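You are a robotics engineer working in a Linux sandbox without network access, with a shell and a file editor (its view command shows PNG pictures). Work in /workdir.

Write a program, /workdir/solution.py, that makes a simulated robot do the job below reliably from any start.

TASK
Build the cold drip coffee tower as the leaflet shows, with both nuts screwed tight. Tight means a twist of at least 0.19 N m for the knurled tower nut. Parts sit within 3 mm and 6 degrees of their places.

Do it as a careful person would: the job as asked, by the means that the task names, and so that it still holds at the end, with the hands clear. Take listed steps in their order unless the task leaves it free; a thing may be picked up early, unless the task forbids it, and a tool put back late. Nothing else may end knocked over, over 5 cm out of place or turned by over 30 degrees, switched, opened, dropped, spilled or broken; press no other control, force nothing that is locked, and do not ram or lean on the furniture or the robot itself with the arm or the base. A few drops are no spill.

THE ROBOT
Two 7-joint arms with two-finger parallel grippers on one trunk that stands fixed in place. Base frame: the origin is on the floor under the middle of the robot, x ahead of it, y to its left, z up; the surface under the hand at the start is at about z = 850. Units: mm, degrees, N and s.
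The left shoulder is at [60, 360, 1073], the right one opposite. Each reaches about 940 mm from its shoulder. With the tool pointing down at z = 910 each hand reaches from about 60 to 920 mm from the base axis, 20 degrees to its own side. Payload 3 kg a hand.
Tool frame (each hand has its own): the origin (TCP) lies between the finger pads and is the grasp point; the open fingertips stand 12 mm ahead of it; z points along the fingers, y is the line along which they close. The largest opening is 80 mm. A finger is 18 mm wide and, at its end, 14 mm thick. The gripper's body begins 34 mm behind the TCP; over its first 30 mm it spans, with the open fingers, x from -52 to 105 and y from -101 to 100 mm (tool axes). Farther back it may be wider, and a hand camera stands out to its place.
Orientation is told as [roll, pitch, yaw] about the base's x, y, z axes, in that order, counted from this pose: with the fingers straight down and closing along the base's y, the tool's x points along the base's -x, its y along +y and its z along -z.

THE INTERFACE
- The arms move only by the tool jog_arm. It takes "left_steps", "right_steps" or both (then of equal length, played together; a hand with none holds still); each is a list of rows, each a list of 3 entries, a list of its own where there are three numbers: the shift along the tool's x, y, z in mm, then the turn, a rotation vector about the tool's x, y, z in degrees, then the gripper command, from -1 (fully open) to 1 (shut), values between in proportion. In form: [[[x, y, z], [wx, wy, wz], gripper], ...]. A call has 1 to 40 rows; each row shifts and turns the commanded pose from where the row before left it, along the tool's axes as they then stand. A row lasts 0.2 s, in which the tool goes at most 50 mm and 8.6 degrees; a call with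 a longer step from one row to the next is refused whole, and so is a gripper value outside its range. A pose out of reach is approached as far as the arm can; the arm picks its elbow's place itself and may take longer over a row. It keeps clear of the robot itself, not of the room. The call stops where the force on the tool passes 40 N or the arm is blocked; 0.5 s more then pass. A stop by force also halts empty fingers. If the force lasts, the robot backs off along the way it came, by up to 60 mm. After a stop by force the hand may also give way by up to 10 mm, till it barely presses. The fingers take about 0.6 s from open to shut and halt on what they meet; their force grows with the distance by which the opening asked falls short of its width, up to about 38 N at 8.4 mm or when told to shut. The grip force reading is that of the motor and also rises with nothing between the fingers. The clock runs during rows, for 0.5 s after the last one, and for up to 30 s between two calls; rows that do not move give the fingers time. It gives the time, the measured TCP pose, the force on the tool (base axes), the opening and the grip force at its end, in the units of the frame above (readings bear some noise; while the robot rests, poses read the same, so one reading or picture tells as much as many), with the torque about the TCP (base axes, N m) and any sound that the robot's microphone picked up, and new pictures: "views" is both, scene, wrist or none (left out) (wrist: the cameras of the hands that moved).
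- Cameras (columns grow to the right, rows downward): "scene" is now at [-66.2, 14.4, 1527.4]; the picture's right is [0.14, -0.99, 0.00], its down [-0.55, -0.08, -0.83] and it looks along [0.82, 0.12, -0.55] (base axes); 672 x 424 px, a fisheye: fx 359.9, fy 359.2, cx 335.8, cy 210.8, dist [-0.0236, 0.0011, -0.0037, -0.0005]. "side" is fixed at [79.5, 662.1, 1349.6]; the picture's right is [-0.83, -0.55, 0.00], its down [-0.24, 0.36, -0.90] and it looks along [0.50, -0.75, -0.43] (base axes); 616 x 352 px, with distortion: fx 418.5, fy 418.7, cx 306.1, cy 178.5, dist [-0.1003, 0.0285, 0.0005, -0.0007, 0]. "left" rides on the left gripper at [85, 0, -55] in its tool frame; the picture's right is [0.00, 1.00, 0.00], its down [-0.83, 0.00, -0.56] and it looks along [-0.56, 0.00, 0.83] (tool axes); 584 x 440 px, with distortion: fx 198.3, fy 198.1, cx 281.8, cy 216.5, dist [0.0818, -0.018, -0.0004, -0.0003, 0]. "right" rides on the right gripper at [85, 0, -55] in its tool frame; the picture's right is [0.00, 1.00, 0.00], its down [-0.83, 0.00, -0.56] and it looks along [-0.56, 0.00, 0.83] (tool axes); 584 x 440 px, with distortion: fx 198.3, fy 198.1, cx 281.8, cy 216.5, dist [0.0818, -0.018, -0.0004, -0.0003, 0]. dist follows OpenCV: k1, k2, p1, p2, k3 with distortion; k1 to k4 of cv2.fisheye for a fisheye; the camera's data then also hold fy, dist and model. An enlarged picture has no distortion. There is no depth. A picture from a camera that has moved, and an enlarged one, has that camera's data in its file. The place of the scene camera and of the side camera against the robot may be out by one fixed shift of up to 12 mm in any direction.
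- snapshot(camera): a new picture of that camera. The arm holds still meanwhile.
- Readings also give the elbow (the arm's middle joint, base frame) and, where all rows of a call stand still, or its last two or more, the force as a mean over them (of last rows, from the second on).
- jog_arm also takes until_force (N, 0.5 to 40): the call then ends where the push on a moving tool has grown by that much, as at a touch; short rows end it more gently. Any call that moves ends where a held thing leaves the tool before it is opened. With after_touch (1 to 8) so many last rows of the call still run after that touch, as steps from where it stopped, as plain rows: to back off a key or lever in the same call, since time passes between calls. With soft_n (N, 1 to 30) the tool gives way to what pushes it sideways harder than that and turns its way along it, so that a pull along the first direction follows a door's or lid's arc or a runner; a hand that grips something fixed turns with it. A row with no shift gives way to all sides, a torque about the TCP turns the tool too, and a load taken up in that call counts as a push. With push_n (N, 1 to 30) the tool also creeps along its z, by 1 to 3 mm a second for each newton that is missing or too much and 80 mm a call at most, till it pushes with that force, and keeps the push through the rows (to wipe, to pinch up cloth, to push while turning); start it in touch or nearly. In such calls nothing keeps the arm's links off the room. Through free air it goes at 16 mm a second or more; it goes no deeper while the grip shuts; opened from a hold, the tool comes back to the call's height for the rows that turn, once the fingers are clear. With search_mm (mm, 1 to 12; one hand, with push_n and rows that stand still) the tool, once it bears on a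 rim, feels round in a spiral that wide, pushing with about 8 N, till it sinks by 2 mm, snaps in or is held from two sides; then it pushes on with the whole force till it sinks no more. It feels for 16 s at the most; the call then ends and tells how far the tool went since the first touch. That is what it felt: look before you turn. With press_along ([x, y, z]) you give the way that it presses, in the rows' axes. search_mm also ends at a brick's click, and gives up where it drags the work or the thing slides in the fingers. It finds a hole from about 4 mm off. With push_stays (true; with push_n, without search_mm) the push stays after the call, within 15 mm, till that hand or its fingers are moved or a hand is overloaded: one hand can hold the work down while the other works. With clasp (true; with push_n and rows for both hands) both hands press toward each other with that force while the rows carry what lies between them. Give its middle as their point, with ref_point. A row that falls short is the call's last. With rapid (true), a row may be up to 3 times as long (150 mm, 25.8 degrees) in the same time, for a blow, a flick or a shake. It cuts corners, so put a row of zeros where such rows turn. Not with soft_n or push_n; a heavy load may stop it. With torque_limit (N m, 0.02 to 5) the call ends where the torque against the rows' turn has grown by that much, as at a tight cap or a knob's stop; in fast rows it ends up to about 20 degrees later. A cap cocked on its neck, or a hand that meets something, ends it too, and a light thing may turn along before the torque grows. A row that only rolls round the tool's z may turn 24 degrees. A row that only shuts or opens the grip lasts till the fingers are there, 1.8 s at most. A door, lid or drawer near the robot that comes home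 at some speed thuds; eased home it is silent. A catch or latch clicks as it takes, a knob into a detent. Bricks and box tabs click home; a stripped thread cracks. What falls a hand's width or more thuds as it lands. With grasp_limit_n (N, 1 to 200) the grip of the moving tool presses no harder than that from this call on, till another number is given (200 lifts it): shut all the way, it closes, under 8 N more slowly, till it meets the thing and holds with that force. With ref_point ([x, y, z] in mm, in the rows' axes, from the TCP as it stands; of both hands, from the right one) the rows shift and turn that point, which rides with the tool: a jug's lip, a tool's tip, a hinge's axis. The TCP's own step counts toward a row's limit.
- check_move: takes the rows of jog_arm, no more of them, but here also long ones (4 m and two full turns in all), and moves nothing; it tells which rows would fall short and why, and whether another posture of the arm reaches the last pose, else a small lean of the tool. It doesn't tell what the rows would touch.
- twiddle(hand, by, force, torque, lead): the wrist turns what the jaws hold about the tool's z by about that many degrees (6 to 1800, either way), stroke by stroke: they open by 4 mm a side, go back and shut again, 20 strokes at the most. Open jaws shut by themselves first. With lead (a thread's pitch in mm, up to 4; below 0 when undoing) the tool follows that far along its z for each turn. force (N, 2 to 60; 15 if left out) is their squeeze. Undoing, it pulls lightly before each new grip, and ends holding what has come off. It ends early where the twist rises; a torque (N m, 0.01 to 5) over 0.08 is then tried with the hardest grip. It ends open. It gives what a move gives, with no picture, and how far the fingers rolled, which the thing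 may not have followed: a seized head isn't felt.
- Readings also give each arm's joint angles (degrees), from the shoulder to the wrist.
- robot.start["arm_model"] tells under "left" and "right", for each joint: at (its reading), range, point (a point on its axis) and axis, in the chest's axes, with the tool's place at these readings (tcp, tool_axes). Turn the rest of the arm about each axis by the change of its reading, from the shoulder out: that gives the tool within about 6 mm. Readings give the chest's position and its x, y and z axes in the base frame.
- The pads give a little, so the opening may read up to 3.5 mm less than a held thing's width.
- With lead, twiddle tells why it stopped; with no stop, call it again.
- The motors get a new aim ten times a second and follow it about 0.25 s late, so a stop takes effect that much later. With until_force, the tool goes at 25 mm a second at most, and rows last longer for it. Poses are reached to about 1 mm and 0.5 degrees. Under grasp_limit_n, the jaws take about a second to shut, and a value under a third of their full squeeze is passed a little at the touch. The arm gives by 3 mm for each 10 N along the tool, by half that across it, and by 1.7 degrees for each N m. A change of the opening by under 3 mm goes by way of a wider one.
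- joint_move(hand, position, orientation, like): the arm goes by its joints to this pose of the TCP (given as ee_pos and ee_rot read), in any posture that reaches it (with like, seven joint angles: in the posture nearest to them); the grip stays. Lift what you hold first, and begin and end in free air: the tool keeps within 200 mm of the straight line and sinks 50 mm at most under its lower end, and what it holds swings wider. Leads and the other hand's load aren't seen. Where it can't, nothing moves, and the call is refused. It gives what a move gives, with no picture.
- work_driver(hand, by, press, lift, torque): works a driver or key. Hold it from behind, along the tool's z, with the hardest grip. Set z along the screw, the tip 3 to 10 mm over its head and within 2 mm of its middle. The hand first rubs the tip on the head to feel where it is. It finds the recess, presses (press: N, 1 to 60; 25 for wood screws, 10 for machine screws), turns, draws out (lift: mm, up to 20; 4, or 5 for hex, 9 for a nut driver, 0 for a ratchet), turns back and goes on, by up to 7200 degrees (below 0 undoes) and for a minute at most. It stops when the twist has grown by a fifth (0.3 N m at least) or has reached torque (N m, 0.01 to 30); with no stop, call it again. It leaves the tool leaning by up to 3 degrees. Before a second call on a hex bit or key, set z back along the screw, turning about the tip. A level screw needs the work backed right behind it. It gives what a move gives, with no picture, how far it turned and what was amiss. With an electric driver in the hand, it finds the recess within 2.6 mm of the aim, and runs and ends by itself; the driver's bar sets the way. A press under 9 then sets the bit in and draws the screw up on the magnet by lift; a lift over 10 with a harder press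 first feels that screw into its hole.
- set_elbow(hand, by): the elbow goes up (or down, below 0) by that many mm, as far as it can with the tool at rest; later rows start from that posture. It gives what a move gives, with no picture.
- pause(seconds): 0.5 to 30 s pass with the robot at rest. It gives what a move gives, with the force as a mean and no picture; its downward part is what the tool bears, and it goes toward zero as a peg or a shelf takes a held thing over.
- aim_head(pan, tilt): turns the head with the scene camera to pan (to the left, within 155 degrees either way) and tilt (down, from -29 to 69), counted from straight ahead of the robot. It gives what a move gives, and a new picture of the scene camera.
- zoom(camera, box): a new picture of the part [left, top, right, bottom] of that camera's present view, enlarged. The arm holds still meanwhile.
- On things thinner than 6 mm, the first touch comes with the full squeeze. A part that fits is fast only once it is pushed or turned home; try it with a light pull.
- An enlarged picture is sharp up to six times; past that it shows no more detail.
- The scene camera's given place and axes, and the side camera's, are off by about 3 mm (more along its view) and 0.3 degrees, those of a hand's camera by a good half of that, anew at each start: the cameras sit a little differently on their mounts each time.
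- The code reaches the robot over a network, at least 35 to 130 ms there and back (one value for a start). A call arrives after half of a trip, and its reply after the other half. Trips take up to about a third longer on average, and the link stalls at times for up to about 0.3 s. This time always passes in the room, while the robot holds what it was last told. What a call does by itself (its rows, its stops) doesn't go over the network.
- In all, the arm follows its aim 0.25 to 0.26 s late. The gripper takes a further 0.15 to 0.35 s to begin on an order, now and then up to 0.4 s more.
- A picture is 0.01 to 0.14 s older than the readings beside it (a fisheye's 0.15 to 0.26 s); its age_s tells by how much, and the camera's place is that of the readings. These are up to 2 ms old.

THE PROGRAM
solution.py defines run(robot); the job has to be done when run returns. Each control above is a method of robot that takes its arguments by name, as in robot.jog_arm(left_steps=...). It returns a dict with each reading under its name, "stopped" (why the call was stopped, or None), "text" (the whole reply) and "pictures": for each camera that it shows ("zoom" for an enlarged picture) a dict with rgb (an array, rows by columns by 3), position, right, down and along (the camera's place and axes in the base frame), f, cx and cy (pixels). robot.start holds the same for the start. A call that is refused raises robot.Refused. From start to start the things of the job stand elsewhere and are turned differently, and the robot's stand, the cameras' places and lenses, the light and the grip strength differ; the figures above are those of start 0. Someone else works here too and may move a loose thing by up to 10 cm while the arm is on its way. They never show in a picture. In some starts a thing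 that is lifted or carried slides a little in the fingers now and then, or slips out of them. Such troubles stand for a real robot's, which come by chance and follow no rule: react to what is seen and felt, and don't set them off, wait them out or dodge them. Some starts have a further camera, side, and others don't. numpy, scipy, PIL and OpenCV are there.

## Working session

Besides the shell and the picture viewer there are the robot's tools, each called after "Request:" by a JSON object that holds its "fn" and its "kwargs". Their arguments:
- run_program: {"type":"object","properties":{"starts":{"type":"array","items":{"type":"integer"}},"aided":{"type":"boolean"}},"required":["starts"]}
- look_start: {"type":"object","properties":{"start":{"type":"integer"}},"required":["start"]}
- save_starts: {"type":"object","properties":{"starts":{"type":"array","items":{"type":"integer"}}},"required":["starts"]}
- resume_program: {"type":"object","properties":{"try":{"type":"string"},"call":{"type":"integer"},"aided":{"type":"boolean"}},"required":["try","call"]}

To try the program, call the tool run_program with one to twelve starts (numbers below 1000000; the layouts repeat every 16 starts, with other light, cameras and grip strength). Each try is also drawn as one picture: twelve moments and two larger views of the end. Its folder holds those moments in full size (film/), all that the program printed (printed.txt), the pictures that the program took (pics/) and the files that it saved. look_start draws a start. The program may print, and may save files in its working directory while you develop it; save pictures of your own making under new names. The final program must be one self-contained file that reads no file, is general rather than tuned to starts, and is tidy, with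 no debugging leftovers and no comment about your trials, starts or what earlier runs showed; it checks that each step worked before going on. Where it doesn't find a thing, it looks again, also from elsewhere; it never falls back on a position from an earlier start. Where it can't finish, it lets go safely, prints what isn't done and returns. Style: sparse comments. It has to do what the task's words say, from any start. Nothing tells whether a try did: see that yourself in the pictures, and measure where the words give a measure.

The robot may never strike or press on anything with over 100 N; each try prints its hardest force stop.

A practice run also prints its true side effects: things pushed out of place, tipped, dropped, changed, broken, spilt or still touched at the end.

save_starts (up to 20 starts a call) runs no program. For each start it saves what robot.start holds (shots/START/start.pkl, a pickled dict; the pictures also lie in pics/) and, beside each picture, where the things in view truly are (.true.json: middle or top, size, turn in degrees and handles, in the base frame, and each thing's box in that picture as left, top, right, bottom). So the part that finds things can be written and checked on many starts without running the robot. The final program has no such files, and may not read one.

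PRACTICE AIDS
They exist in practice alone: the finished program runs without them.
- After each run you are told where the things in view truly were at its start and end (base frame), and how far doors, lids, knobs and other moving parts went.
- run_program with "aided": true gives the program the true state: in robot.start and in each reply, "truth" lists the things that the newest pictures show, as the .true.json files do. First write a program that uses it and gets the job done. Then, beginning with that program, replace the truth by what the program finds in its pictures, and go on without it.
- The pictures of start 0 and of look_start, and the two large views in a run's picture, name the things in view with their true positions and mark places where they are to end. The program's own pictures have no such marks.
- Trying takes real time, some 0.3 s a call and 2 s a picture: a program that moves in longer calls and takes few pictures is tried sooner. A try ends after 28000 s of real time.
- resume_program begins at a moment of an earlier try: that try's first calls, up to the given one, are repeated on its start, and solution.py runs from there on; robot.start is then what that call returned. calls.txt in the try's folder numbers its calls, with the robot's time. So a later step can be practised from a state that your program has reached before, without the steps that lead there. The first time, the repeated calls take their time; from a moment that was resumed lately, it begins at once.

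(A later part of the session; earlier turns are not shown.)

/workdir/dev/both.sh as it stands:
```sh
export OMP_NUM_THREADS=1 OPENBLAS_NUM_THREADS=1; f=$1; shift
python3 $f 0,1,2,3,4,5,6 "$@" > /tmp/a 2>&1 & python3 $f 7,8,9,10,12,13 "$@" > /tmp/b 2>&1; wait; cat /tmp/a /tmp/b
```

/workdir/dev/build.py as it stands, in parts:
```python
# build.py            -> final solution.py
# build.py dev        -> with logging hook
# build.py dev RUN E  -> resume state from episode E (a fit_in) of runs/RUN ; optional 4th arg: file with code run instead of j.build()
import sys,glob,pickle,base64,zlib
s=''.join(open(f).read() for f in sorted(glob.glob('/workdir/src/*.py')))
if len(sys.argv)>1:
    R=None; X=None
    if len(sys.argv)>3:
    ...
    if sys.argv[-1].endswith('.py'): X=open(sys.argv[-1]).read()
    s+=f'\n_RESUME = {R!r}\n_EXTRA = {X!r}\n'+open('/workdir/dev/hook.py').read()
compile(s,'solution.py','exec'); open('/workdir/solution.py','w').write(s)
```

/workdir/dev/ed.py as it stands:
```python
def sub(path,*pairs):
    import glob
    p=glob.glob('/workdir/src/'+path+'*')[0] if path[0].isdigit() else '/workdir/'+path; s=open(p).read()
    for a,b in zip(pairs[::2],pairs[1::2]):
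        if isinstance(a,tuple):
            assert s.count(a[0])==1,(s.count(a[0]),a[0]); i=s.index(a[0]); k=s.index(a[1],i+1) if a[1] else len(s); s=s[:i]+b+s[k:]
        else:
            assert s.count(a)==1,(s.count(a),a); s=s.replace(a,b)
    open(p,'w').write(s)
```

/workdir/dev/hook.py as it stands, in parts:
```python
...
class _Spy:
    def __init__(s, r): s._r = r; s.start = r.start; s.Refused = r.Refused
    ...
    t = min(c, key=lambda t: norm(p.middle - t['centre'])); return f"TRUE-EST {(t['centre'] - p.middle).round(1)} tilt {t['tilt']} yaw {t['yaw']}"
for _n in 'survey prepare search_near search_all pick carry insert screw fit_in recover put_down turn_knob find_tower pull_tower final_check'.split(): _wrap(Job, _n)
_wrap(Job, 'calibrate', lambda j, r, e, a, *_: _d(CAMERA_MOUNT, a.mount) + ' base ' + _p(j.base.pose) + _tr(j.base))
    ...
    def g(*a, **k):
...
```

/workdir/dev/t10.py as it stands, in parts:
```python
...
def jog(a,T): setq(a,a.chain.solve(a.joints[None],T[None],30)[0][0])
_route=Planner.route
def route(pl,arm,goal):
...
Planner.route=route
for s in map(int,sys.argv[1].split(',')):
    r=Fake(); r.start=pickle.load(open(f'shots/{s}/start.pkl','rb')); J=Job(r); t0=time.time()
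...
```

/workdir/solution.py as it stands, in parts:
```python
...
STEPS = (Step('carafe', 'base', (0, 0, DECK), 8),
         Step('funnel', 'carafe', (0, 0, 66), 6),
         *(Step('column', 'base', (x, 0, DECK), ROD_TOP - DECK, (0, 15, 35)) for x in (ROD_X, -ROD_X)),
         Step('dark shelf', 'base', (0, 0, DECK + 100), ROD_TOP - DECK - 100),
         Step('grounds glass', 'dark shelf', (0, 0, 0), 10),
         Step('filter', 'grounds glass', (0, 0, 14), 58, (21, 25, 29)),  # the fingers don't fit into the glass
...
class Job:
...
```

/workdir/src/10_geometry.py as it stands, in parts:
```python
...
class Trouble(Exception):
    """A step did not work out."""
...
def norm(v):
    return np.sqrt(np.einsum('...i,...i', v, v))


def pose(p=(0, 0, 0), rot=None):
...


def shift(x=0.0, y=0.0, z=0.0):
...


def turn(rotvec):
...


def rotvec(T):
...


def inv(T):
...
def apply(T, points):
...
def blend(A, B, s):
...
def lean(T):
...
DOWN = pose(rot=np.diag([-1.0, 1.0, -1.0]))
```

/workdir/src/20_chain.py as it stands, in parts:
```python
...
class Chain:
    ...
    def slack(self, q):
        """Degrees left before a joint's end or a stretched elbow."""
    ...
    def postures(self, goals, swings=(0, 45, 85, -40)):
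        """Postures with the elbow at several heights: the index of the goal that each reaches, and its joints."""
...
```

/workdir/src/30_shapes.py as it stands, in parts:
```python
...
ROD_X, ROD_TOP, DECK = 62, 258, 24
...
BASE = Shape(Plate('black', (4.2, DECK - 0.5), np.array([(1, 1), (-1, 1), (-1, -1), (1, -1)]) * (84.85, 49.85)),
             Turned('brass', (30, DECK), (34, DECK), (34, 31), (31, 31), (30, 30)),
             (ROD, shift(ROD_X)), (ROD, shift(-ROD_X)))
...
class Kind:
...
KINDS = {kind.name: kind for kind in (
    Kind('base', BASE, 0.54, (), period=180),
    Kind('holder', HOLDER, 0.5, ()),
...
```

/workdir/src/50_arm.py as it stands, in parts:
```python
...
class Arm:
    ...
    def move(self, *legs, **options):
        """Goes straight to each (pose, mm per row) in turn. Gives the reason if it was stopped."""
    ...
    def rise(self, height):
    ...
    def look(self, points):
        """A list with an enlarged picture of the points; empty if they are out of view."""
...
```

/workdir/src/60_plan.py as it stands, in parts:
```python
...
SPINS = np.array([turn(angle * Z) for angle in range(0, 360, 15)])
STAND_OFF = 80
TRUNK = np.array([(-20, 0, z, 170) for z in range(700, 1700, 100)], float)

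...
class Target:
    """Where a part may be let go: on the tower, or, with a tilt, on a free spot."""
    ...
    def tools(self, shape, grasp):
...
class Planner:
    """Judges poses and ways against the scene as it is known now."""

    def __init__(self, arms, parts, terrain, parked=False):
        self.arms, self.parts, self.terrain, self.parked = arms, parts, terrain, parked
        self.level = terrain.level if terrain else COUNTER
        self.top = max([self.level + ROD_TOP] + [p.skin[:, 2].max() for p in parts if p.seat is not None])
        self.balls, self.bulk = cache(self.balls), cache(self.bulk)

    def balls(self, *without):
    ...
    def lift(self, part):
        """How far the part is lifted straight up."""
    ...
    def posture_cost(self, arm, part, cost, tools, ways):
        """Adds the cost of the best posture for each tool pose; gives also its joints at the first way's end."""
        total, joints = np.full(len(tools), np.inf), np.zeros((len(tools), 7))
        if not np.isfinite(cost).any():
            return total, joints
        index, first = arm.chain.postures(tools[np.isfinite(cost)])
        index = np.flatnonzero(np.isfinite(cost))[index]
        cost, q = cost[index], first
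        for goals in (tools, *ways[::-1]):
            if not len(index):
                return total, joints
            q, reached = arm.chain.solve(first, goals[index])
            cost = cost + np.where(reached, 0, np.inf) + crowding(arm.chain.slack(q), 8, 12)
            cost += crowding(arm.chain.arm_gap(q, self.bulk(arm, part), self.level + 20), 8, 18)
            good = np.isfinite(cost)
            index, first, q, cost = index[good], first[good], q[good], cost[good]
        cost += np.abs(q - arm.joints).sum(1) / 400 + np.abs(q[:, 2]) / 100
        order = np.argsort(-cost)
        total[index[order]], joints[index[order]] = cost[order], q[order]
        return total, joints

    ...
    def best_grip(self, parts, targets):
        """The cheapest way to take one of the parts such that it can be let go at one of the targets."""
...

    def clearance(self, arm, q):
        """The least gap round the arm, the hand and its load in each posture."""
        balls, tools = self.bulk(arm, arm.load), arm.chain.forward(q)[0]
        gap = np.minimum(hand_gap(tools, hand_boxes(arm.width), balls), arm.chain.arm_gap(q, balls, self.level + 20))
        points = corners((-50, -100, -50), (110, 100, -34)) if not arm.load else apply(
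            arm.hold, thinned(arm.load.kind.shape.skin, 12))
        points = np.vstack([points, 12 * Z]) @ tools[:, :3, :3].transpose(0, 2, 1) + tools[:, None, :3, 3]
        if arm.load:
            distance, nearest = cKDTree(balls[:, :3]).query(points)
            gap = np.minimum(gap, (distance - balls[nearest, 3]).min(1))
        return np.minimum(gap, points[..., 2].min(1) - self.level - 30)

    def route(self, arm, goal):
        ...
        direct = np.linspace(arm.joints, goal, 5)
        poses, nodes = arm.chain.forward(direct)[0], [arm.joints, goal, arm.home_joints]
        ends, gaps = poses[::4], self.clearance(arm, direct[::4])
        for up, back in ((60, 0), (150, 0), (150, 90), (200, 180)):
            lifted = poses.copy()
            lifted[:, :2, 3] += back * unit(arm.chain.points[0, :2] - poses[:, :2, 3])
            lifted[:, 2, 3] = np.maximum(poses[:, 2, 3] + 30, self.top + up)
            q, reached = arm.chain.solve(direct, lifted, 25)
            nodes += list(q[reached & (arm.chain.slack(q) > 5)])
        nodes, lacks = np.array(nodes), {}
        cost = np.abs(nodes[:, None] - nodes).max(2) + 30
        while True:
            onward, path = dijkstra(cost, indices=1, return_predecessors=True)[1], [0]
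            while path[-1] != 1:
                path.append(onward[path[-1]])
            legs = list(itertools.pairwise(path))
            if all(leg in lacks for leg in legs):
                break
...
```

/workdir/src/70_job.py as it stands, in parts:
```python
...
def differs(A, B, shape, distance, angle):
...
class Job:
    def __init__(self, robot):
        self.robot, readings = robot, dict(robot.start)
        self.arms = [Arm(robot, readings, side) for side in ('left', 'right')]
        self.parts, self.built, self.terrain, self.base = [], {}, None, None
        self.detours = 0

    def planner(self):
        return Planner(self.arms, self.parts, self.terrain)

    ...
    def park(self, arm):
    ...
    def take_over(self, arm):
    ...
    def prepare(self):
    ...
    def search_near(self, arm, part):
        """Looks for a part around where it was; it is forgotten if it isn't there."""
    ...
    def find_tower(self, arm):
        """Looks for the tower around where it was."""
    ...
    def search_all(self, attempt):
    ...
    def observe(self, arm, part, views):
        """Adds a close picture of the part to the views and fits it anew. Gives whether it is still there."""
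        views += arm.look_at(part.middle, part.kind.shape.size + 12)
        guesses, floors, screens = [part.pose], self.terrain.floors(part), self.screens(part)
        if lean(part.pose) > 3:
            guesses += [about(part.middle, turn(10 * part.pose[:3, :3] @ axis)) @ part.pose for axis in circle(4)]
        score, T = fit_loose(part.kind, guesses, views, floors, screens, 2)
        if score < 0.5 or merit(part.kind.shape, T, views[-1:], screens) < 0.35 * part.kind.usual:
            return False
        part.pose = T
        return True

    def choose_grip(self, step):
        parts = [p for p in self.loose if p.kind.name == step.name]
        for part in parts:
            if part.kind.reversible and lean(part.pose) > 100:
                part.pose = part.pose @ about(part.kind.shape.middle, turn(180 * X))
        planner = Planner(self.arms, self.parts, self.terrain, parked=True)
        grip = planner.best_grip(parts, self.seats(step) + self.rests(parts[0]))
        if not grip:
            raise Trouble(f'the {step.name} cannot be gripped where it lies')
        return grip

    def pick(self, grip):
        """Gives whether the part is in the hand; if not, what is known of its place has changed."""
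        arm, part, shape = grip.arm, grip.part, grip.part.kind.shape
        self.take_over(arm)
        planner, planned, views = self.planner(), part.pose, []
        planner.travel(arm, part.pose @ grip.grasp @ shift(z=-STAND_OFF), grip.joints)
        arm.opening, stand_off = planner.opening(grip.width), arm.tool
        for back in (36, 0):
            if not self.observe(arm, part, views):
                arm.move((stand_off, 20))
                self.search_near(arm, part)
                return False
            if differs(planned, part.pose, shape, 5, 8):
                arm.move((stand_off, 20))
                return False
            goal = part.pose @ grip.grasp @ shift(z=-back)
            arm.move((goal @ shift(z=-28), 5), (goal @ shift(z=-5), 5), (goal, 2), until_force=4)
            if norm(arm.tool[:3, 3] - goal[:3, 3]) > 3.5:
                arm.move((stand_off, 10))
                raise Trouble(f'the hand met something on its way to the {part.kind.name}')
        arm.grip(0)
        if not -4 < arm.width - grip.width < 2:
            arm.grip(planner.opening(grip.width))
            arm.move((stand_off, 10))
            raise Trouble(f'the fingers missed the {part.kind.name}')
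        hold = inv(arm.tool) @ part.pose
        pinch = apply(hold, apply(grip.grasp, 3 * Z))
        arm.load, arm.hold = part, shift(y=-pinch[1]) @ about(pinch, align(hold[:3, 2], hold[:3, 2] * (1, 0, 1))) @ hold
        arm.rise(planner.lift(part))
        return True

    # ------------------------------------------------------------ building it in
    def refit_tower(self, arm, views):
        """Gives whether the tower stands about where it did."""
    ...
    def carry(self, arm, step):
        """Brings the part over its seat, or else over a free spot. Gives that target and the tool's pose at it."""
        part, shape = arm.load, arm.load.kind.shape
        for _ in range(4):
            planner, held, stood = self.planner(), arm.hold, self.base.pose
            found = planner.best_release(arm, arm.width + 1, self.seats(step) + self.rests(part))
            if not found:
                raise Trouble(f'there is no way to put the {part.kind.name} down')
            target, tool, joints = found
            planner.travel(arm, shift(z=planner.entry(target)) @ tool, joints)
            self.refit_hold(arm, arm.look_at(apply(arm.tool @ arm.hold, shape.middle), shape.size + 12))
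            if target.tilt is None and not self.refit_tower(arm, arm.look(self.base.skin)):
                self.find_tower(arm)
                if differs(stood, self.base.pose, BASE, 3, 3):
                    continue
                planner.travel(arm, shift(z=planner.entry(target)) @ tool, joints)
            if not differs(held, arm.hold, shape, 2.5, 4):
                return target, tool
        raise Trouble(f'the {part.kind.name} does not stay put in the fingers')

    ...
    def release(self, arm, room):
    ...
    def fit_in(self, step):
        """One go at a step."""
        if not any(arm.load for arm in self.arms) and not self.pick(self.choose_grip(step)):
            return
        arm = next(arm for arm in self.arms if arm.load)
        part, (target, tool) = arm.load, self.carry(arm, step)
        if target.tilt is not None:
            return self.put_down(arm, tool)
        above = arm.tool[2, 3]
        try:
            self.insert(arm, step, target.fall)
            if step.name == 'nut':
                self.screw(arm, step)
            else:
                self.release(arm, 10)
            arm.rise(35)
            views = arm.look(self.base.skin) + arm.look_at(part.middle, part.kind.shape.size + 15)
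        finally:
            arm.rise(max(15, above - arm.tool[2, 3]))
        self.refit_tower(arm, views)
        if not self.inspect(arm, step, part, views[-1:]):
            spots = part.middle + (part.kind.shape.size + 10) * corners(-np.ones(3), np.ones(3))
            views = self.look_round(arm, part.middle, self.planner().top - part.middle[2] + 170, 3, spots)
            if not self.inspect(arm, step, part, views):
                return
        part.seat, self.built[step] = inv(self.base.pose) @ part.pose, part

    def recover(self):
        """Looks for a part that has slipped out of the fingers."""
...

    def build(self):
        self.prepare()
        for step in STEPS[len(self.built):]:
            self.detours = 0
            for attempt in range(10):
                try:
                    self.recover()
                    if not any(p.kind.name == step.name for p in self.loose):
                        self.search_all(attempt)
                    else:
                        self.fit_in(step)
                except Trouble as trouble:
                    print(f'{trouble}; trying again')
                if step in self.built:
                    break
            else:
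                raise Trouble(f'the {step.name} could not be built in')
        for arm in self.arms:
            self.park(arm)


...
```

View /workdir/runs/017_start0/film.png

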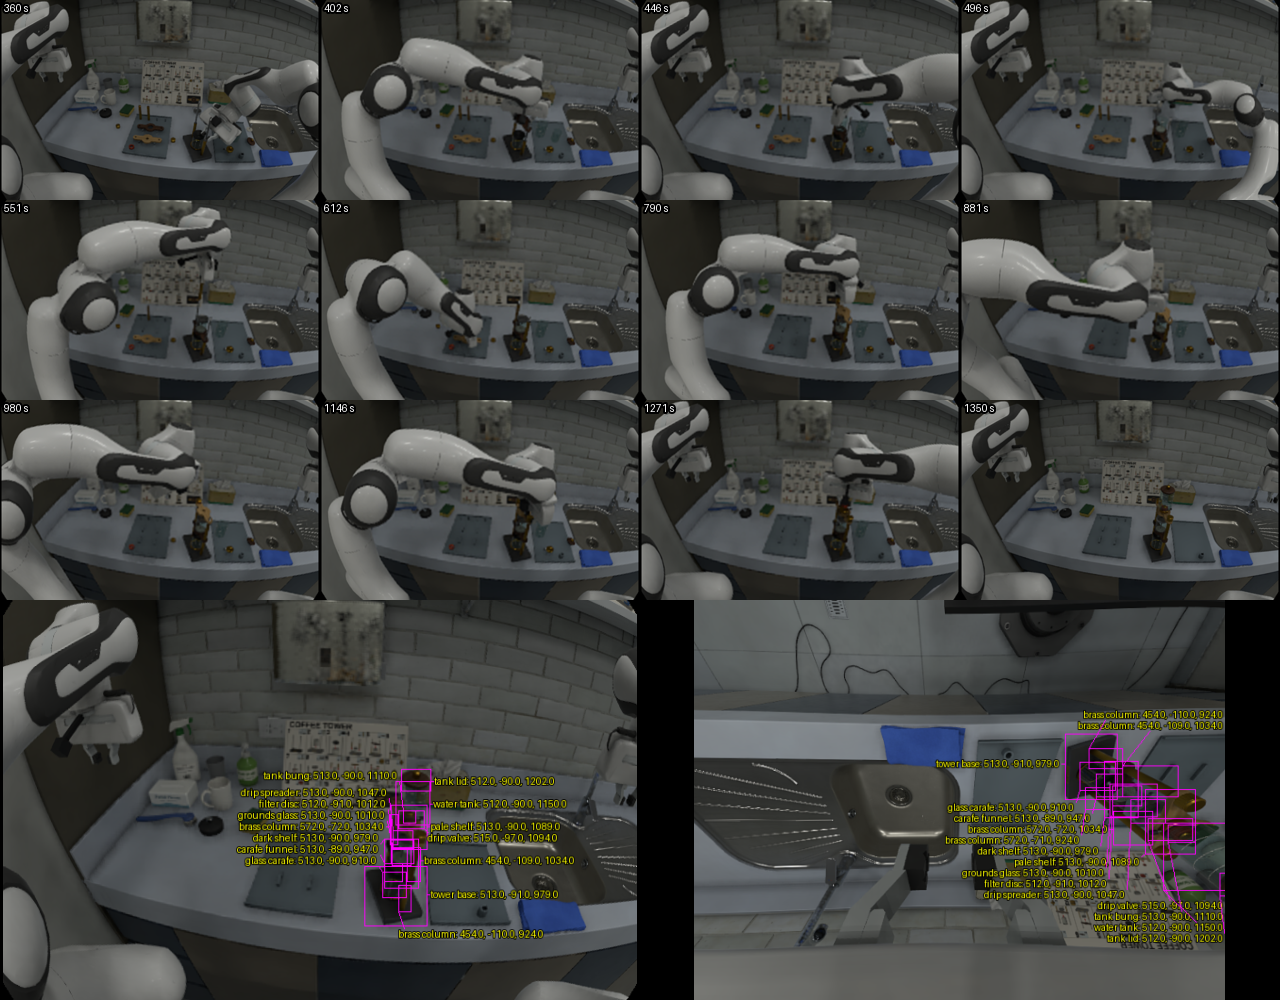

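```bash
cd /workdir; python3 - <<'E'
exec(open('dev/ed.py').read())
sub('30',"Kind('base', BASE, 0.54, (), period=180)","Kind('base', BASE, 0.54, ((68, 34.6), (68, 36.6), (68, 38.2)), period=180)")
sub('60',"(-20, 0, z, 170)","(-70, 0, z, 140)",
"""    def __init__(self, arms, parts, terrain, parked=False):
        self.arms, self.parts, self.terrain, self.parked = arms, parts, terrain, parked
""","""    def __init__(self, arms, parts, terrain, tried, parked=False):
        self.arms, self.parts, self.terrain, self.parked = arms, parts, terrain, parked
        self.tried = tried  # arms and tool poses that came to nothing
""",
"""        cost, q = cost[index], first
""","""        for tried in (T for other, T in self.tried if other is arm):
            miss = inv(tried) @ tools
            cost = cost + 18 * np.exp(-(norm(rotvec(miss)) / 50) ** 2 - (norm(miss[:, :3, 3]) / 25) ** 2)
        cost, q = cost[index], first
""",
"np.abs(q[:, 2]) / 100","(q[:, 2] / 70) ** 2",
"""            nodes += list(q[reached & (arm.chain.slack(q) > 5)])
""","""            q = np.vstack([q[reached & (arm.chain.slack(q) > 5)], arm.chain.postures(lifted[::2], (0, 45))[1]])
            nodes += list(q[self.clearance(arm, q) > 15]) if len(q) else []
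""",
"    def clearance(self, arm, q):",'''    def in_reach(self, base, margin):
        """Whether an upright hand gets over both rods of a base at that pose."""
        overs = [pose(apply(base, (x, 0, ROD_TOP + 46)) + margin * X) @ SPINS[::6] @ DOWN for x in (ROD_X, -ROD_X)]
        return all(any(len(arm.chain.postures(tools, (0,))[0]) for arm in self.arms) for tools in overs)

    def nearer_spot(self, base):
        """The nearest pose within reach to which the base can be slid without meeting anything."""
        things = np.vstack([self.balls(base), self.terrain.relief, self.terrain.clutter])[:, :3]
        moves = itertools.product(range(-96, 1, 8), range(-64, 65, 8), range(-24, 25, 12))
        for x, y, yaw in sorted(moves, key=lambda move: norm(np.multiply(move, (1, 1, 0.8)))):
            spot = shift(x, y) @ base.pose @ turn(yaw * Z)
            gaps = [(np.abs(apply(inv(blend(base.pose, spot, s)), things)[:, :2]) - (85, 50)).max(1).min()
                    for s in (0, 0.33, 0.67, 1)]
            if min(gaps[1:]) >= min(gaps[0], 6) and self.in_reach(spot, 10):
                return spot
        raise Trouble('the base is out of reach and cannot be drawn nearer')

    def clearance(self, arm, q):''')
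sub('70',"        self.detours = 0\n\n    def planner(self):\n        return Planner(self.arms, self.parts, self.terrain)","        self.detours, self.tried = 0, []\n\n    def planner(self, parked=False):\n        return Planner(self.arms, self.parts, self.terrain, self.tried, parked)",
"""        planner = Planner(self.arms, self.parts, self.terrain, parked=True)
        grip = planner.best_grip(""","""        grip = self.planner(parked=True).best_grip(""",
'''        """Gives whether the part is in the hand; if not, what is known of its place has changed."""
        arm, part, shape = grip.arm, grip.part, grip.part.kind.shape
        self.take_over(arm)
        planner, planned, views = self.planner(), part.pose, []
''','''        """Gives whether the part is gripped; if not, what is known of its place has changed."""
        arm, part, shape = grip.arm, grip.part, grip.part.kind.shape
        self.take_over(arm)
        planner, planned, views = self.planner(), part.pose, []
        self.venture = arm, part.pose @ grip.grasp
''',"""                self.search_near(arm, part)
                return False
            if differs(""","""                self.find_tower(arm) if part is self.base else self.search_near(arm, part)
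                return False
            if differs(""",
"""        arm.rise(planner.lift(part))
        return True
""",'''        return True

    def draw_near(self):
        """Slides the bare base toward the robot."""
        planner = self.planner(parked=True)
        spot = planner.nearer_spot(self.base)
        if not (grip := planner.best_grip([self.base], [Target(spot)])):
            raise Trouble('the base cannot be gripped where it stands')
        if self.pick(grip):
            arm = grip.arm
            arm.move((spot @ inv(planner.parts[0].pose) @ arm.aim, 3))
            self.release(arm, 12)
            arm.move((arm.aim @ shift(z=-STAND_OFF), 10))
            self.refit_tower(arm, arm.look(self.base.skin))
''',
"""            target, tool, joints = found
""","""            target, tool, joints = found
            self.venture = arm, tool
""",
"""        if not any(arm.load for arm in self.arms) and not self.pick(self.choose_grip(step)):
            return
""","""        if not any(arm.load for arm in self.arms):
            if not self.pick(grip := self.choose_grip(step)):
                return
            grip.arm.rise(self.planner().lift(grip.part))
""",
("    def build(self):",None),'''    def work_on(self, step):
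        self.detours, self.tried = 0, []
        for attempt in range(14):
            self.venture = None
            try:
                self.recover()
                if not self.built and not self.planner().in_reach(self.base.pose, 2):
                    self.draw_near()
                elif any(p.kind.name == step.name for p in self.loose):
                    self.fit_in(step)
                else:
                    self.search_all(attempt)
            except Trouble as trouble:
                print(f'{trouble}; trying again')
                self.tried += [self.venture] if self.venture else []
            if step in self.built:
                return
        raise Trouble(f'the {step.name} could not be built in')

    def build(self):
        self.prepare()
        for step in STEPS[len(self.built):]:
            self.work_on(step)
        for arm in self.arms:
            self.park(arm)


def run(robot):
    Job(robot).build()
''',"self.detours, self.tried = 0, []\n\n","self.detours, self.tried, self.venture = 0, [], None\n\n",
"""        spot = planner.nearer_spot(self.base)
""","""        spot = planner.nearer_spot(self.base)
        slide = spot @ inv(self.base.pose)
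""","spot @ inv(planner.parts[0].pose) @ arm.aim","slide @ arm.aim")
sub('dev/hook.py','pull_tower','draw_near')
sub('dev/t10.py',"    o=[]\n","""    o=[]
    if not J.planner().in_reach(B,2):
        S=J.planner().nearer_spot(J.base); g=J.planner(True).best_grip([J.base],[Target(S)]); o.append(f'PULL {(S-B)[:2,3]} {rotvec(inv(B)@S)[2]:.0f} {g and (g.arm.side,round(180-lean(g.grasp)))}'); B=J.base.pose=S
""")
E
time bash dev/both.sh dev/t10.py | cut -c1-330
```

```text
0 23s car:r45/45 fun:r45/45#7 col:r60/60 col:r60/60 dar:l1/0 gro:r0/0 fil:r0/0f21 spr:r15/15 col:l0/0 col:l0/0 pal:l1/0 nut:l0/0 nut:l0/0 val:r2/0 bun:r0/0 tan:r0/0 lid:r13/0
1 25s car:l45/45#6 fun:l0/0 col:l60/60 col:l60/60 dar:l1/0 gro:r0/0 fil:r15/15f25 spr:r0/0 col:l15/15 col:l0/0 pal:l1/0 nut:l0/0 nut:r0/0 val:l3/0 bun:l0/0 tan:r0/0 lid:r16/0
2 33s PULL [-40.  32.] -24 ('right', 0) car:r10/0 fun:r0/0 col:l60/60 col:l60/60 dar:l1/0 gro:r0/0 fil:r0/0f21 spr:r8/15 col:l0/0 col:l30/30 pal:l1/0 nut:l0/0 nut:r0/0 val:r24/0 bun:l11/15 tan:l15/15 lid:r30/30
3 29s car:l45/45 fun:r45/45 col:r60/60 col:r60/60 dar:l1/0 gro:r0/0 fil:r0/0f21 spr:r8/15 col:l0/0 col:l15/15 pal:l0/0 nut:l0/0 nut:l0/0REST0 nut:r0/0 val:r27/0 bun:l0/0 tan:r15/15 lid:r0/0
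4 22s car:l0/0 fun:r0/0 col:l60/60 col:l60/60 dar:l0/0 gro:l0/0 fil:l0/0f21 spr:r15/15 col:l0/0 col:l0/0 pal:l1/0 nut:r0/0 nut:l0/0 val:l2/0 bun:l0/0 tan:r0/0 lid:r0/0
left [[-22. -39.  -0. 123.   0.  97. -22.]
 [ 42.  49.  35.  82. -38.  29.  14.]] [[ 360.  480. 1290.]
 [ 352. -398.  956.]] [ 0. 30.] [59.   50.84] None
0 [-22. -39.  -0. 123.   0.  97. -22.] [ 360.  480. 1290.] [99.] [99.] {np.int32(1): 81, np.int32(2): 0}
1 [ 42.  49.  35.  82. -38.  29.  14.] [ 352. -398.  956.] [51.] [99.] {0: 81, np.int32(2): 81}
2 [-22. -39.  -0. 123.   0.  97. -22.] [ 360.  480. 1290.] [99.] [99.] {0: 0, np.int32(1): 81}
3 [-22. -37.  -0. 117.   0. 101. -22.] [ 360.  480. 1320.] [99.] [99.] {np.int32(1): 80, 0: 0}
4 [ -6. -16.   9. 107. -10.  84. -14.] [ 542.  363. 1282.] [99.] [99.] {0: 0, np.int32(1): 79}
5 [ 10.   5.  18.  89. -18.  75.  -7.] [ 638.  118. 1255.] [99.] [99.] {np.int32(1): 67, 0: 0}
6 [ 28.  26.  30.  65. -25.  73.  -3.] [ 571. -174. 1255.] [66.] [99.] {np.int32(1): 39, 0: 0}
7 [-22. -37.  -0. 117.   0. 101. -22.] [ 360.  480. 1320.] [99.] [99.] {0: 0, np.int32(1): 80}
8 [ 30.   5.  -3.  89. -16.  75.  -9.] [ 638.  118. 1255.] [99.] [99.] {0: 0, np.int32(1): 61}
9 [-16.   7.  47.  89. -22.  76.  -5.] [ 638.  118. 1255.] [99.] [99.] {np.int32(1): 69, 0: 0}
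10 [-22. -36.  -0. 111.   0. 104. -22.] [ 360.  480. 1345.] [99.] [99.] {np.int32(1): 79, 0: 0}
11 [ -6. -13.   9.  94. -10.  94. -15.] [ 542.  363. 1345.] [99.] [99.] {np.int32(1): 72, 0: 0}
12 [ 12.  11.  19.  69. -20.  90. -10.] [ 638.  118. 1345.] [99.] [99.] {0: 0, np.int32(1): 53}
13 [-22. -36.  -0. 111.   0. 104. -22.] [ 360.  480. 1345.] [99.] [99.] {0: 0, np.int32(1): 79}
14 [ 30.  10.  -3.  69. -15.  89. -12.] [ 638.  118. 1345.] [99.] [99.] {np.int32(1): 53, 0: 0}
15 [-12.  15.  50.  68. -28.  93.  -6.] [ 638.  118. 1345.] [99.] [99.] {np.int32(1): 54, 0: 0}
16 [-22. -49.  -0. 119.   0. 110. -22.] [ 276.  447. 1345.] [42.] [42.] {0: 0, np.int32(1): 65}
17 [ -6. -29.   8. 108.  -8.  95. -16.] [ 452.  363. 1345.] [99.] [99.] {np.int32(1): 59, 0: 0}
18 [  7.  -9.  19.  92. -13.  85. -12.] [ 555.  152. 1345.] [99.] [99.] {0: 0, np.int32(1): 41}
19 [ 17.  10.  36.  74. -16.  78.  -6.] [ 509. -109. 1345.] [99.] [99.] {0: 0, np.int32(1): 19}
20 [-22. -49.  -0. 119.   0. 110. -22.] [ 276.  447. 1345.] [42.] [42.] {np.int32(1): 65, 0: 0}
21 [ 31.  -8.  -2.  91. -16.  86. -10.] [ 555.  152. 1345.] [99.] [99.] {0: 0, np.int32(1): 39}
22 [-29. -14.  49.  92.  -4.  84. -18.] [ 555.  152. 1345.] [99.] [99.] {np.int32(1): 48, 0: 0}
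23 [-22. -56.  -0. 112.   0. 124. -22.] [ 193.  413. 1395.] [33.] [33.] {0: 2, np.int32(1): 54}
24 [ -6. -39.   8. 107.  -7. 106. -19.] [ 362.  362. 1395.] [99.] [99.] {0: 0, np.int32(1): 43}
25 [  6. -22.  17.  96.  -8.  92. -17.] [ 472.  187. 1395.] [99.] [99.] {0: 0, np.int32(1): 39}
26 [ 10.  -8.  35.  85.  -4.  81. -14.] [ 447.  -44. 1395.] [78.] [78.] {0: 0, np.int32(1): 19}
27 [-8.  4. 79. 80. -1. 69. -5.] [ 287. -230. 1395.] [20.] [20.] {0: 15, np.int32(1): 19}
28 [-22. -56.  -0. 112.   0. 124. -22.] [ 193.  413. 1395.] [33.] [33.] {np.int32(1): 54, 0: 2}
29 [ 31. -20.  -0.  96. -16.  94. -10.] [ 472.  187. 1395.] [99.] [99.] {0: 0, np.int32(1): 39}
30 [-24. -28.  36.  96.   5.  92. -27.] [ 472.  187. 1395.] [34.] [34.] {0: 1, np.int32(1): 41}
5 23s car:r0/0 fun:r45/45 col:r60/60 col:r60/60 dar:l0/0 gro:r0/0 fil:r0/0f21 spr:l0/0 col:l0/0 col:l0/0 pal:r3/0 nut:r0/0 nut:l0/0 val:l22/30 bun:l0/0 tan:r15/15 lid:FAIL(y for the left arm)
6 27s car:l45/45 fun:r0/0 col:l60/60 col:l60/60 dar:l1/0 gro:r0/0 fil:r15/15f25 spr:r3/15 col:l15/15 col:l0/0 pal:l1/0 nut:r0/0 nut:l0/0 val:l21/30 bun:l0/0 tan:r15/15 lid:r0/0
7 27s car:r45/45 fun:r0/0 col:l60/60 col:r60/60#7 dar:l1/0 gro:l0/0 fil:l0/0f21 spr:l0/0 col:l0/0 col:l15/15 pal:l1/0 nut:r0/0 nut:l19/15REST30#6 nut:l18/15REST0 nut:l0/0 val:r1/0 bun:l15/15 tan:r0/0 lid:r45/45
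8 30s car:r45/45 fun:r0/0 col:l60/60 col:l75/75#7 dar:l1/0 gro:r45/45 fil:l15/15f25 spr:r0/0 col:l15/15 col:l15/15 pal:l1/0 nut:l0/0 nut:l18/0 val:l42/24REST66 val:r36/30 bun:l0/0 tan:r0/0 lid:r0/0
9 31s car:r45/45 fun:r0/0 col:l60/60 col:r60/60#7 dar:l1/0 gro:r79/75#6 fil:l0/0f21 spr:r15/15 col:l0/0 col:l15/15 pal:l1/0 nut:l0/0 nut:l35/0 val:r24/15 bun:l30/30 tan:r30/30 lid:r0/0
10 26s car:l45/45#7 fun:r45/45#6 col:l60/60 col:l75/75#7 dar:l1/0 gro:r45/45 fil:r0/0f21 spr:r0/0 col:l15/15 col:l15/15 pal:l1/0 nut:l0/0 nut:l15/15REST0 nut:l0/0 val:l39/15 bun:r0/0 tan:r0/0 lid:r15/15
12 21s car:r0/0 fun:r0/0 col:r60/60 col:r60/60 dar:l1/0 gro:r15/15 fil:r0/0f21 spr:r0/0 col:l0/0 col:l0/0 pal:l0/0 nut:r0/0 nut:l0/0 val:l6/60 bun:r15/15 tan:r0/0 lid:r0/0
13 22s car:l0/0 fun:l0/0 col:l60/60 col:l60/60 dar:l1/0 gro:r0/0 fil:r0/0f21 spr:r0/0 col:l0/0 col:l0/0 pal:l1/0 nut:l0/0 nut:l0/0 val:l1/0 bun:l0/0 tan:r4/0 lid:l15/30
real	3m2.068s
user	5m36.486s
sys	0m0.394s
```

```bash
cd /workdir; python3 - <<'E'
exec(open('dev/ed.py').read())
sub('60',"""            cost = cost + 18 * np.exp(-(norm(rotvec(miss)) / 50) ** 2 - (norm(miss[:, :3, 3]) / 25) ** 2)
""","""            cost += (2 + 16 * np.exp(-(norm(rotvec(miss)) / 50) ** 2)) * (norm(miss[:, :3, 3]) < 35)
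""","""        for tried in (T for""","""        cost = cost + (np.minimum(0, tools[:, 1, 3] * arm.outward + 100) / 130) ** 2
        for tried in (T for""")
s=open('dev/t10.py').read(); i=s.index('_route=Planner'); k=s.index('for s in map(int'); open('dev/t10.py','w').write(s[:i]+s[k:])
E
python3 dev/build.py dev
```

```text
(no output)
```

Request:
{"fn": "run_program", "kwargs": {"starts": [1,2,3,4,5,6], "aided": true}}

```text
start 1: the program ran to its end; ended at 1126 s after 618 calls; force stops 0; side effects: none; picture: runs/019_start1/film.png
truly, at the start (base frame, mm): tower base middle [627.0, 26.0, 979.0], turned 4.0 degrees; glass carafe middle [747.0, -223.0, 886.0], turned -150.0 degrees; carafe funnel middle [418.0, -57.0, 858.0], turned 19.0 degrees; brass column middle [645.0, 290.0, 908.0], turned -90.0 degrees; brass column middle [645.0, 240.0, 908.0], turned -90.0 degrees; brass column middle [645.0, 190.0, 908.0], turned -90.0 degrees; brass column middle [645.0, 140.0, 908.0], turned -90.0 degrees; dark shelf middle [565.0, 215.0, 873.0], turned -90.0 degrees; pale shelf middle [475.0, 215.0, 873.0], turned -90.0 degrees; grounds glass middle [473.0, -324.0, 894.0], turned -167.0 degrees; filter disc middle [740.0, -99.0, 874.0], turned -155.0 degrees; drip spreader middle [418.0, 38.0, 858.0], turned 6.0 degrees; drip valve middle [398.0, -189.0, 882.0], turned 39.0 degrees; tank bung middle [568.0, 359.0, 856.0], turned 97.0 degrees; water tank middle [639.0, -85.0, 896.0], turned 61.0 degrees; tank lid middle [648.0, -361.0, 870.0], turned -145.0 degrees
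truly, at the end (base frame, mm): tower base middle [627.0, 26.0, 979.0], turned 4.0 degrees; glass carafe middle [627.0, 27.0, 910.0], turned 139.0 degrees; carafe funnel middle [628.0, 27.0, 947.0], turned 7.0 degrees; brass column middle [689.0, 31.0, 924.0], turned -101.0 degrees; brass column middle [566.0, 22.0, 924.0], turned -71.0 degrees; brass column middle [689.0, 31.0, 1034.0], turned -70.0 degrees; brass column middle [566.0, 22.0, 1034.0], turned -98.0 degrees; dark shelf middle [628.0, 26.0, 979.0], turned -175.0 degrees; pale shelf middle [627.0, 27.0, 1089.0], turned -176.0 degrees; grounds glass middle [627.0, 26.0, 1010.0], turned -133.0 degrees; filter disc middle [627.0, 26.0, 1012.0], turned 180.0 degrees; drip spreader middle [628.0, 26.0, 1047.0], turned 55.0 degrees; drip valve middle [628.0, 20.0, 1094.0], turned 4.0 degrees; tank bung middle [627.0, 27.0, 1110.0], turned 84.0 degrees; water tank middle [627.0, 28.0, 1150.0], turned 65.0 degrees; tank lid middle [627.0, 28.0, 1202.0], turned -95.0 degrees
built 17 calls 618 t 1126 pics 198 cpu 86 real 1339 mem ['513', '233']

start 2: the program ran to its end; ended at 124 s after 80 calls; force stops 0; side effects: none; picture: runs/019_start2/film.png
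truly, at the start (base frame, mm): tower base middle [713.0, -45.0, 979.0], turned 169.0 degrees; glass carafe middle [593.0, -378.0, 890.0], turned -167.0 degrees; carafe funnel middle [613.0, -258.0, 866.0], turned 81.0 degrees; brass column middle [745.0, 290.0, 908.0], turned -90.0 degrees; brass column middle [745.0, 240.0, 908.0], turned -90.0 degrees; brass column middle [745.0, 190.0, 908.0], turned -90.0 degrees; brass column middle [745.0, 140.0, 908.0], turned -90.0 degrees; dark shelf middle [665.0, 215.0, 873.0], turned -90.0 degrees; pale shelf middle [575.0, 215.0, 873.0], turned -90.0 degrees; grounds glass middle [751.0, -197.0, 894.0], turned -110.0 degrees; filter disc middle [567.0, -51.0, 874.0], turned 136.0 degrees; drip spreader middle [545.0, -132.0, 865.0], turned 142.0 degrees; drip valve middle [477.0, -233.0, 869.0], turned 79.0 degrees; tank bung middle [585.0, 332.0, 861.0], turned -115.0 degrees; water tank middle [733.0, -637.0, 735.0], turned 170.0 degrees; tank lid middle [879.0, -155.0, 863.0], turned -166.0 degrees
truly, at the end (base frame, mm): tower base middle [713.0, -44.0, 979.0], turned 168.0 degrees; glass carafe middle [593.0, -378.0, 890.0], turned -167.0 degrees; carafe funnel middle [613.0, -258.0, 866.0], turned 81.0 degrees; brass column middle [745.0, 290.0, 908.0], turned -90.0 degrees; brass column middle [745.0, 240.0, 908.0], turned -90.0 degrees; brass column middle [745.0, 190.0, 908.0], turned -90.0 degrees; brass column middle [745.0, 140.0, 908.0], turned -90.0 degrees; dark shelf middle [665.0, 215.0, 873.0], turned -90.0 degrees; pale shelf middle [575.0, 215.0, 873.0], turned -90.0 degrees; grounds glass middle [751.0, -197.0, 894.0], turned -110.0 degrees; filter disc middle [567.0, -51.0, 874.0], turned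 136.0 degrees; drip spreader middle [545.0, -132.0, 865.0], turned 142.0 degrees; drip valve middle [477.0, -233.0, 869.0], turned 79.0 degrees; tank bung middle [585.0, 332.0, 861.0], turned -115.0 degrees; water tank middle [733.0, -637.0, 735.0], turned 170.0 degrees; tank lid middle [879.0, -155.0, 863.0], turned -166.0 degrees
the hand met something on its way to the base; trying again
the base is out of reach and cannot be drawn nearer; trying again
the base is out of reach and cannot be drawn nearer; trying again
the base is out of reach and cannot be drawn nearer; trying again
the base is out of reach and cannot be drawn nearer; trying again
the base is out of reach and cannot be drawn nearer; trying again
the base is out of reach and cannot be drawn nearer; trying again
the base is out of reach and cannot be drawn nearer; trying again
the base is out of reach and cannot be drawn nearer; trying again
the base is out of reach and cannot be drawn nearer; trying again
the base is out of reach and cannot be drawn nearer; trying again
the base is out of reach and cannot be drawn nearer; trying again
the base is out of reach and cannot be drawn nearer; trying again
the base is out of reach and cannot be drawn nearer; trying again
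EXC Trouble('the carafe could not be built in')
built 0 calls 80 t 124 pics 49 cpu 211 real 360 mem ['521', '228']

start 3: the program ran to its end; ended at 1190 s after 632 calls; force stops 0; side effects: none; picture: runs/019_start3/film.png
truly, at the start (base frame, mm): tower base middle [620.0, -63.0, 979.0], turned -1.0 degrees; glass carafe middle [774.0, -4.0, 886.0], turned -17.0 degrees; carafe funnel middle [809.0, -114.0, 858.0], turned -121.0 degrees; brass column middle [745.0, 240.0, 908.0], turned -90.0 degrees; brass column middle [745.0, 190.0, 908.0], turned -90.0 degrees; brass column middle [745.0, 140.0, 908.0], turned -90.0 degrees; brass column middle [745.0, 90.0, 908.0], turned -90.0 degrees; dark shelf middle [665.0, 165.0, 873.0], turned -90.0 degrees; pale shelf middle [575.0, 165.0, 873.0], turned -90.0 degrees; grounds glass middle [664.0, -334.0, 894.0], turned 61.0 degrees; filter disc middle [577.0, -345.0, 882.0], turned 88.0 degrees; drip spreader middle [595.0, -174.0, 863.0], turned 0.0 degrees; drip valve middle [465.0, -278.0, 875.0], turned -123.0 degrees; tank bung middle [520.0, 299.0, 856.0], turned -153.0 degrees; water tank middle [858.0, -287.0, 896.0], turned -176.0 degrees; tank lid middle [637.0, -431.0, 864.0], turned 164.0 degrees
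truly, at the end (base frame, mm): tower base middle [620.0, -63.0, 979.0], turned -3.0 degrees; glass carafe middle [620.0, -63.0, 910.0], turned -20.0 degrees; carafe funnel middle [619.0, -62.0, 947.0], turned -93.0 degrees; brass column middle [557.0, -59.0, 1034.0], turned -124.0 degrees; brass column middle [681.0, -66.0, 924.0], turned 27.0 degrees; brass column middle [558.0, -59.0, 924.0], turned -143.0 degrees; brass column middle [681.0, -66.0, 1034.0], turned -96.0 degrees; dark shelf middle [620.0, -63.0, 979.0], turned 177.0 degrees; pale shelf middle [620.0, -62.0, 1089.0], turned 177.0 degrees; grounds glass middle [619.0, -63.0, 1010.0], turned 73.0 degrees; filter disc middle [619.0, -63.0, 1012.0], turned 116.0 degrees; drip spreader middle [619.0, -62.0, 1047.0], turned -33.0 degrees; drip valve middle [619.0, -70.0, 1094.0], turned -3.0 degrees; tank bung middle [619.0, -63.0, 1110.0], turned 172.0 degrees; water tank middle [619.0, -63.0, 1150.0], turned -150.0 degrees; tank lid middle [619.0, -63.0, 1202.0], turned -153.0 degrees
built 17 calls 632 t 1190 pics 199 cpu 97 real 1415 mem ['501', '235']

start 4: the program ran to its end; ended at 1200 s after 711 calls; force stops 0; side effects: none; picture: runs/019_start4/film.png
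truly, at the start (base frame, mm): tower base middle [513.0, 20.0, 979.0], turned 99.0 degrees; glass carafe middle [678.0, 102.0, 886.0], turned 89.0 degrees; carafe funnel middle [355.0, -7.0, 858.0], turned -153.0 degrees; brass column middle [645.0, 340.0, 908.0], turned -90.0 degrees; brass column middle [645.0, 290.0, 908.0], turned -90.0 degrees; brass column middle [645.0, 240.0, 908.0], turned -90.0 degrees; brass column middle [645.0, 190.0, 908.0], turned -90.0 degrees; dark shelf middle [565.0, 265.0, 873.0], turned -90.0 degrees; pale shelf middle [475.0, 265.0, 873.0], turned -90.0 degrees; grounds glass middle [448.0, -186.0, 894.0], turned -155.0 degrees; filter disc middle [402.0, -284.0, 882.0], turned 120.0 degrees; drip spreader middle [699.0, -21.0, 858.0], turned -159.0 degrees; drip valve middle [398.0, -99.0, 882.0], turned 90.0 degrees; tank bung middle [458.0, 477.0, 856.0], turned 147.0 degrees; water tank middle [768.0, -210.0, 896.0], turned 63.0 degrees; tank lid middle [640.0, -330.0, 864.0], turned 12.0 degrees
truly, at the end (base frame, mm): tower base middle [507.0, 20.0, 979.0], turned 97.0 degrees; glass carafe middle [507.0, 21.0, 910.0], turned 66.0 degrees; carafe funnel middle [507.0, 20.0, 947.0], turned -176.0 degrees; brass column middle [500.0, 82.0, 924.0], turned 173.0 degrees; brass column middle [514.0, -41.0, 924.0], turned -174.0 degrees; brass column middle [500.0, 81.0, 1034.0], turned -114.0 degrees; brass column middle [514.0, -42.0, 1034.0], turned -117.0 degrees; dark shelf middle [507.0, 21.0, 979.0], turned -83.0 degrees; pale shelf middle [507.0, 20.0, 1089.0], turned -83.0 degrees; grounds glass middle [507.0, 21.0, 1010.0], turned -134.0 degrees; filter disc middle [506.0, 21.0, 1012.0], turned 171.0 degrees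; drip spreader middle [507.0, 20.0, 1047.0], turned -165.0 degrees; drip valve middle [515.0, 21.0, 1094.0], turned 97.0 degrees; tank bung middle [507.0, 21.0, 1110.0], turned 93.0 degrees; water tank middle [508.0, 21.0, 1150.0], turned 84.0 degrees; tank lid middle [507.0, 21.0, 1202.0], turned 46.0 degrees
the spreader slipped out of the fingers; trying again
the pale shelf slipped out of the fingers; trying again
built 17 calls 711 t 1200 pics 223 cpu 84 real 1491 mem ['494', '229']

start 5: the program ran to its end; ended at 498 s after 352 calls; force stops 1, the hardest at 40 N; side effects: none; picture: runs/019_start5/film.png
truly, at the start (base frame, mm): tower base middle [494.0, -106.0, 979.0], turned -89.0 degrees; glass carafe middle [705.0, -363.0, 886.0], turned 102.0 degrees; carafe funnel middle [637.0, -61.0, 858.0], turned 5.0 degrees; brass column middle [589.0, 191.0, 908.0], turned -90.0 degrees; brass column middle [589.0, 141.0, 908.0], turned -90.0 degrees; brass column middle [589.0, 91.0, 908.0], turned -90.0 degrees; brass column middle [589.0, 41.0, 908.0], turned -90.0 degrees; dark shelf middle [509.0, 116.0, 873.0], turned -90.0 degrees; pale shelf middle [419.0, 116.0, 873.0], turned -90.0 degrees; grounds glass middle [502.0, -363.0, 894.0], turned -90.0 degrees; filter disc middle [690.0, -224.0, 874.0], turned -174.0 degrees; drip spreader middle [306.0, -160.0, 858.0], turned 31.0 degrees; drip valve middle [326.0, -281.0, 872.0], turned 140.0 degrees; tank bung middle [386.0, -125.0, 856.0], turned -172.0 degrees; water tank middle [550.0, -478.0, 896.0], turned 67.0 degrees; tank lid middle [363.0, -438.0, 871.0], turned 42.0 degrees
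truly, at the end (base frame, mm): tower base middle [494.0, -106.0, 979.0], turned -89.0 degrees; glass carafe middle [494.0, -106.0, 910.0], turned 133.0 degrees; carafe funnel middle [495.0, -106.0, 947.0], turned 91.0 degrees; brass column middle [589.0, 191.0, 908.0], turned -90.0 degrees; brass column middle [589.0, 141.0, 908.0], turned -90.0 degrees; brass column middle [493.0, -44.0, 924.0], turned -29.0 degrees; brass column middle [496.0, -168.0, 924.0], turned -89.0 degrees; dark shelf middle [494.0, -106.0, 979.0], turned -88.0 degrees; pale shelf middle [419.0, 116.0, 873.0], turned -90.0 degrees; grounds glass middle [494.0, -107.0, 1010.0], turned -104.0 degrees; filter disc middle [495.0, -108.0, 1012.0], turned -112.0 degrees; drip spreader middle [497.0, -109.0, 1051.0], turned 93.0 degrees; drip valve middle [326.0, -281.0, 872.0], turned 140.0 degrees; tank bung middle [386.0, -125.0, 856.0], turned -172.0 degrees; water tank middle [550.0, -478.0, 896.0], turned 67.0 degrees; tank lid middle [363.0, -438.0, 871.0], turned 42.0 degrees
the left arm was stopped: stopped (left hand): the force on the tool passed its limit at 40 N (the readings are from after the stop); the commanded pose is now the measured one; trying again
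the hand met something on its way to the funnel; trying again
the spreader slipped out of the fingers; trying again
the spreader cannot be gripped where it lies; trying again
the spreader cannot be gripped where it lies; trying again
the spreader cannot be gripped where it lies; trying again
the spreader cannot be gripped where it lies; trying again
the spreader cannot be gripped where it lies; trying again
the spreader cannot be gripped where it lies; trying again
the spreader cannot be gripped where it lies; trying again
the spreader cannot be gripped where it lies; trying again
the spreader cannot be gripped where it lies; trying again
the spreader cannot be gripped where it lies; trying again
the spreader cannot be gripped where it lies; trying again
the spreader cannot be gripped where it lies; trying again
the spreader cannot be gripped where it lies; trying again
EXC Trouble('the spreader could not be built in')
built 7 calls 351 t 498 pics 121 cpu 73 real 572 mem ['505', '217']

start 6: the program ran to its end; ended at 1258 s after 687 calls; force stops 0; side effects: none; picture: runs/019_start6/film.png
truly, at the start (base frame, mm): tower base middle [648.0, -10.0, 979.0], turned -178.0 degrees; glass carafe middle [848.0, 114.0, 886.0], turned 85.0 degrees; carafe funnel middle [705.0, -182.0, 866.0], turned -55.0 degrees; brass column middle [743.0, 285.0, 908.0], turned -92.0 degrees; brass column middle [742.0, 235.0, 908.0], turned -92.0 degrees; brass column middle [740.0, 185.0, 908.0], turned -92.0 degrees; brass column middle [738.0, 135.0, 908.0], turned -92.0 degrees; dark shelf middle [661.0, 212.0, 873.0], turned -92.0 degrees; pale shelf middle [571.0, 215.0, 873.0], turned -92.0 degrees; grounds glass middle [704.0, -307.0, 894.0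], turned 112.0 degrees; filter disc middle [828.0, -86.0, 874.0], turned -29.0 degrees; drip spreader middle [586.0, -115.0, 862.0], turned 100.0 degrees; drip valve middle [477.0, -329.0, 869.0], turned 80.0 degrees; tank bung middle [482.0, -52.0, 856.0], turned -89.0 degrees; water tank middle [859.0, -315.0, 896.0], turned 45.0 degrees; tank lid middle [588.0, -205.0, 871.0], turned 31.0 degrees
truly, at the end (base frame, mm): tower base middle [648.0, -10.0, 979.0], turned -179.0 degrees; glass carafe middle [648.0, -10.0, 910.0], turned 26.0 degrees; carafe funnel middle [647.0, -9.0, 947.0], turned -54.0 degrees; brass column middle [586.0, -11.0, 924.0], turned 179.0 degrees; brass column middle [710.0, -10.0, 924.0], turned -92.0 degrees; brass column middle [586.0, -10.0, 1034.0], turned -108.0 degrees; brass column middle [710.0, -9.0, 1034.0], turned -23.0 degrees; dark shelf middle [648.0, -10.0, 979.0], turned -179.0 degrees; pale shelf middle [648.0, -10.0, 1089.0], turned -180.0 degrees; grounds glass middle [647.0, -10.0, 1010.0], turned 128.0 degrees; filter disc middle [646.0, -11.0, 1012.0], turned -59.0 degrees; drip spreader middle [646.0, -11.0, 1047.0], turned 56.0 degrees; drip valve middle [648.0, -2.0, 1094.0], turned -180.0 degrees; tank bung middle [648.0, -9.0, 1110.0], turned -90.0 degrees; water tank middle [648.0, -9.0, 1150.0], turned 75.0 degrees; tank lid middle [648.0, -9.0, 1202.0], turned 46.0 degrees
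the column does not go onto its seat; trying again
built 17 calls 686 t 1258 pics 213 cpu 95 real 1530 mem ['515', '226']
```

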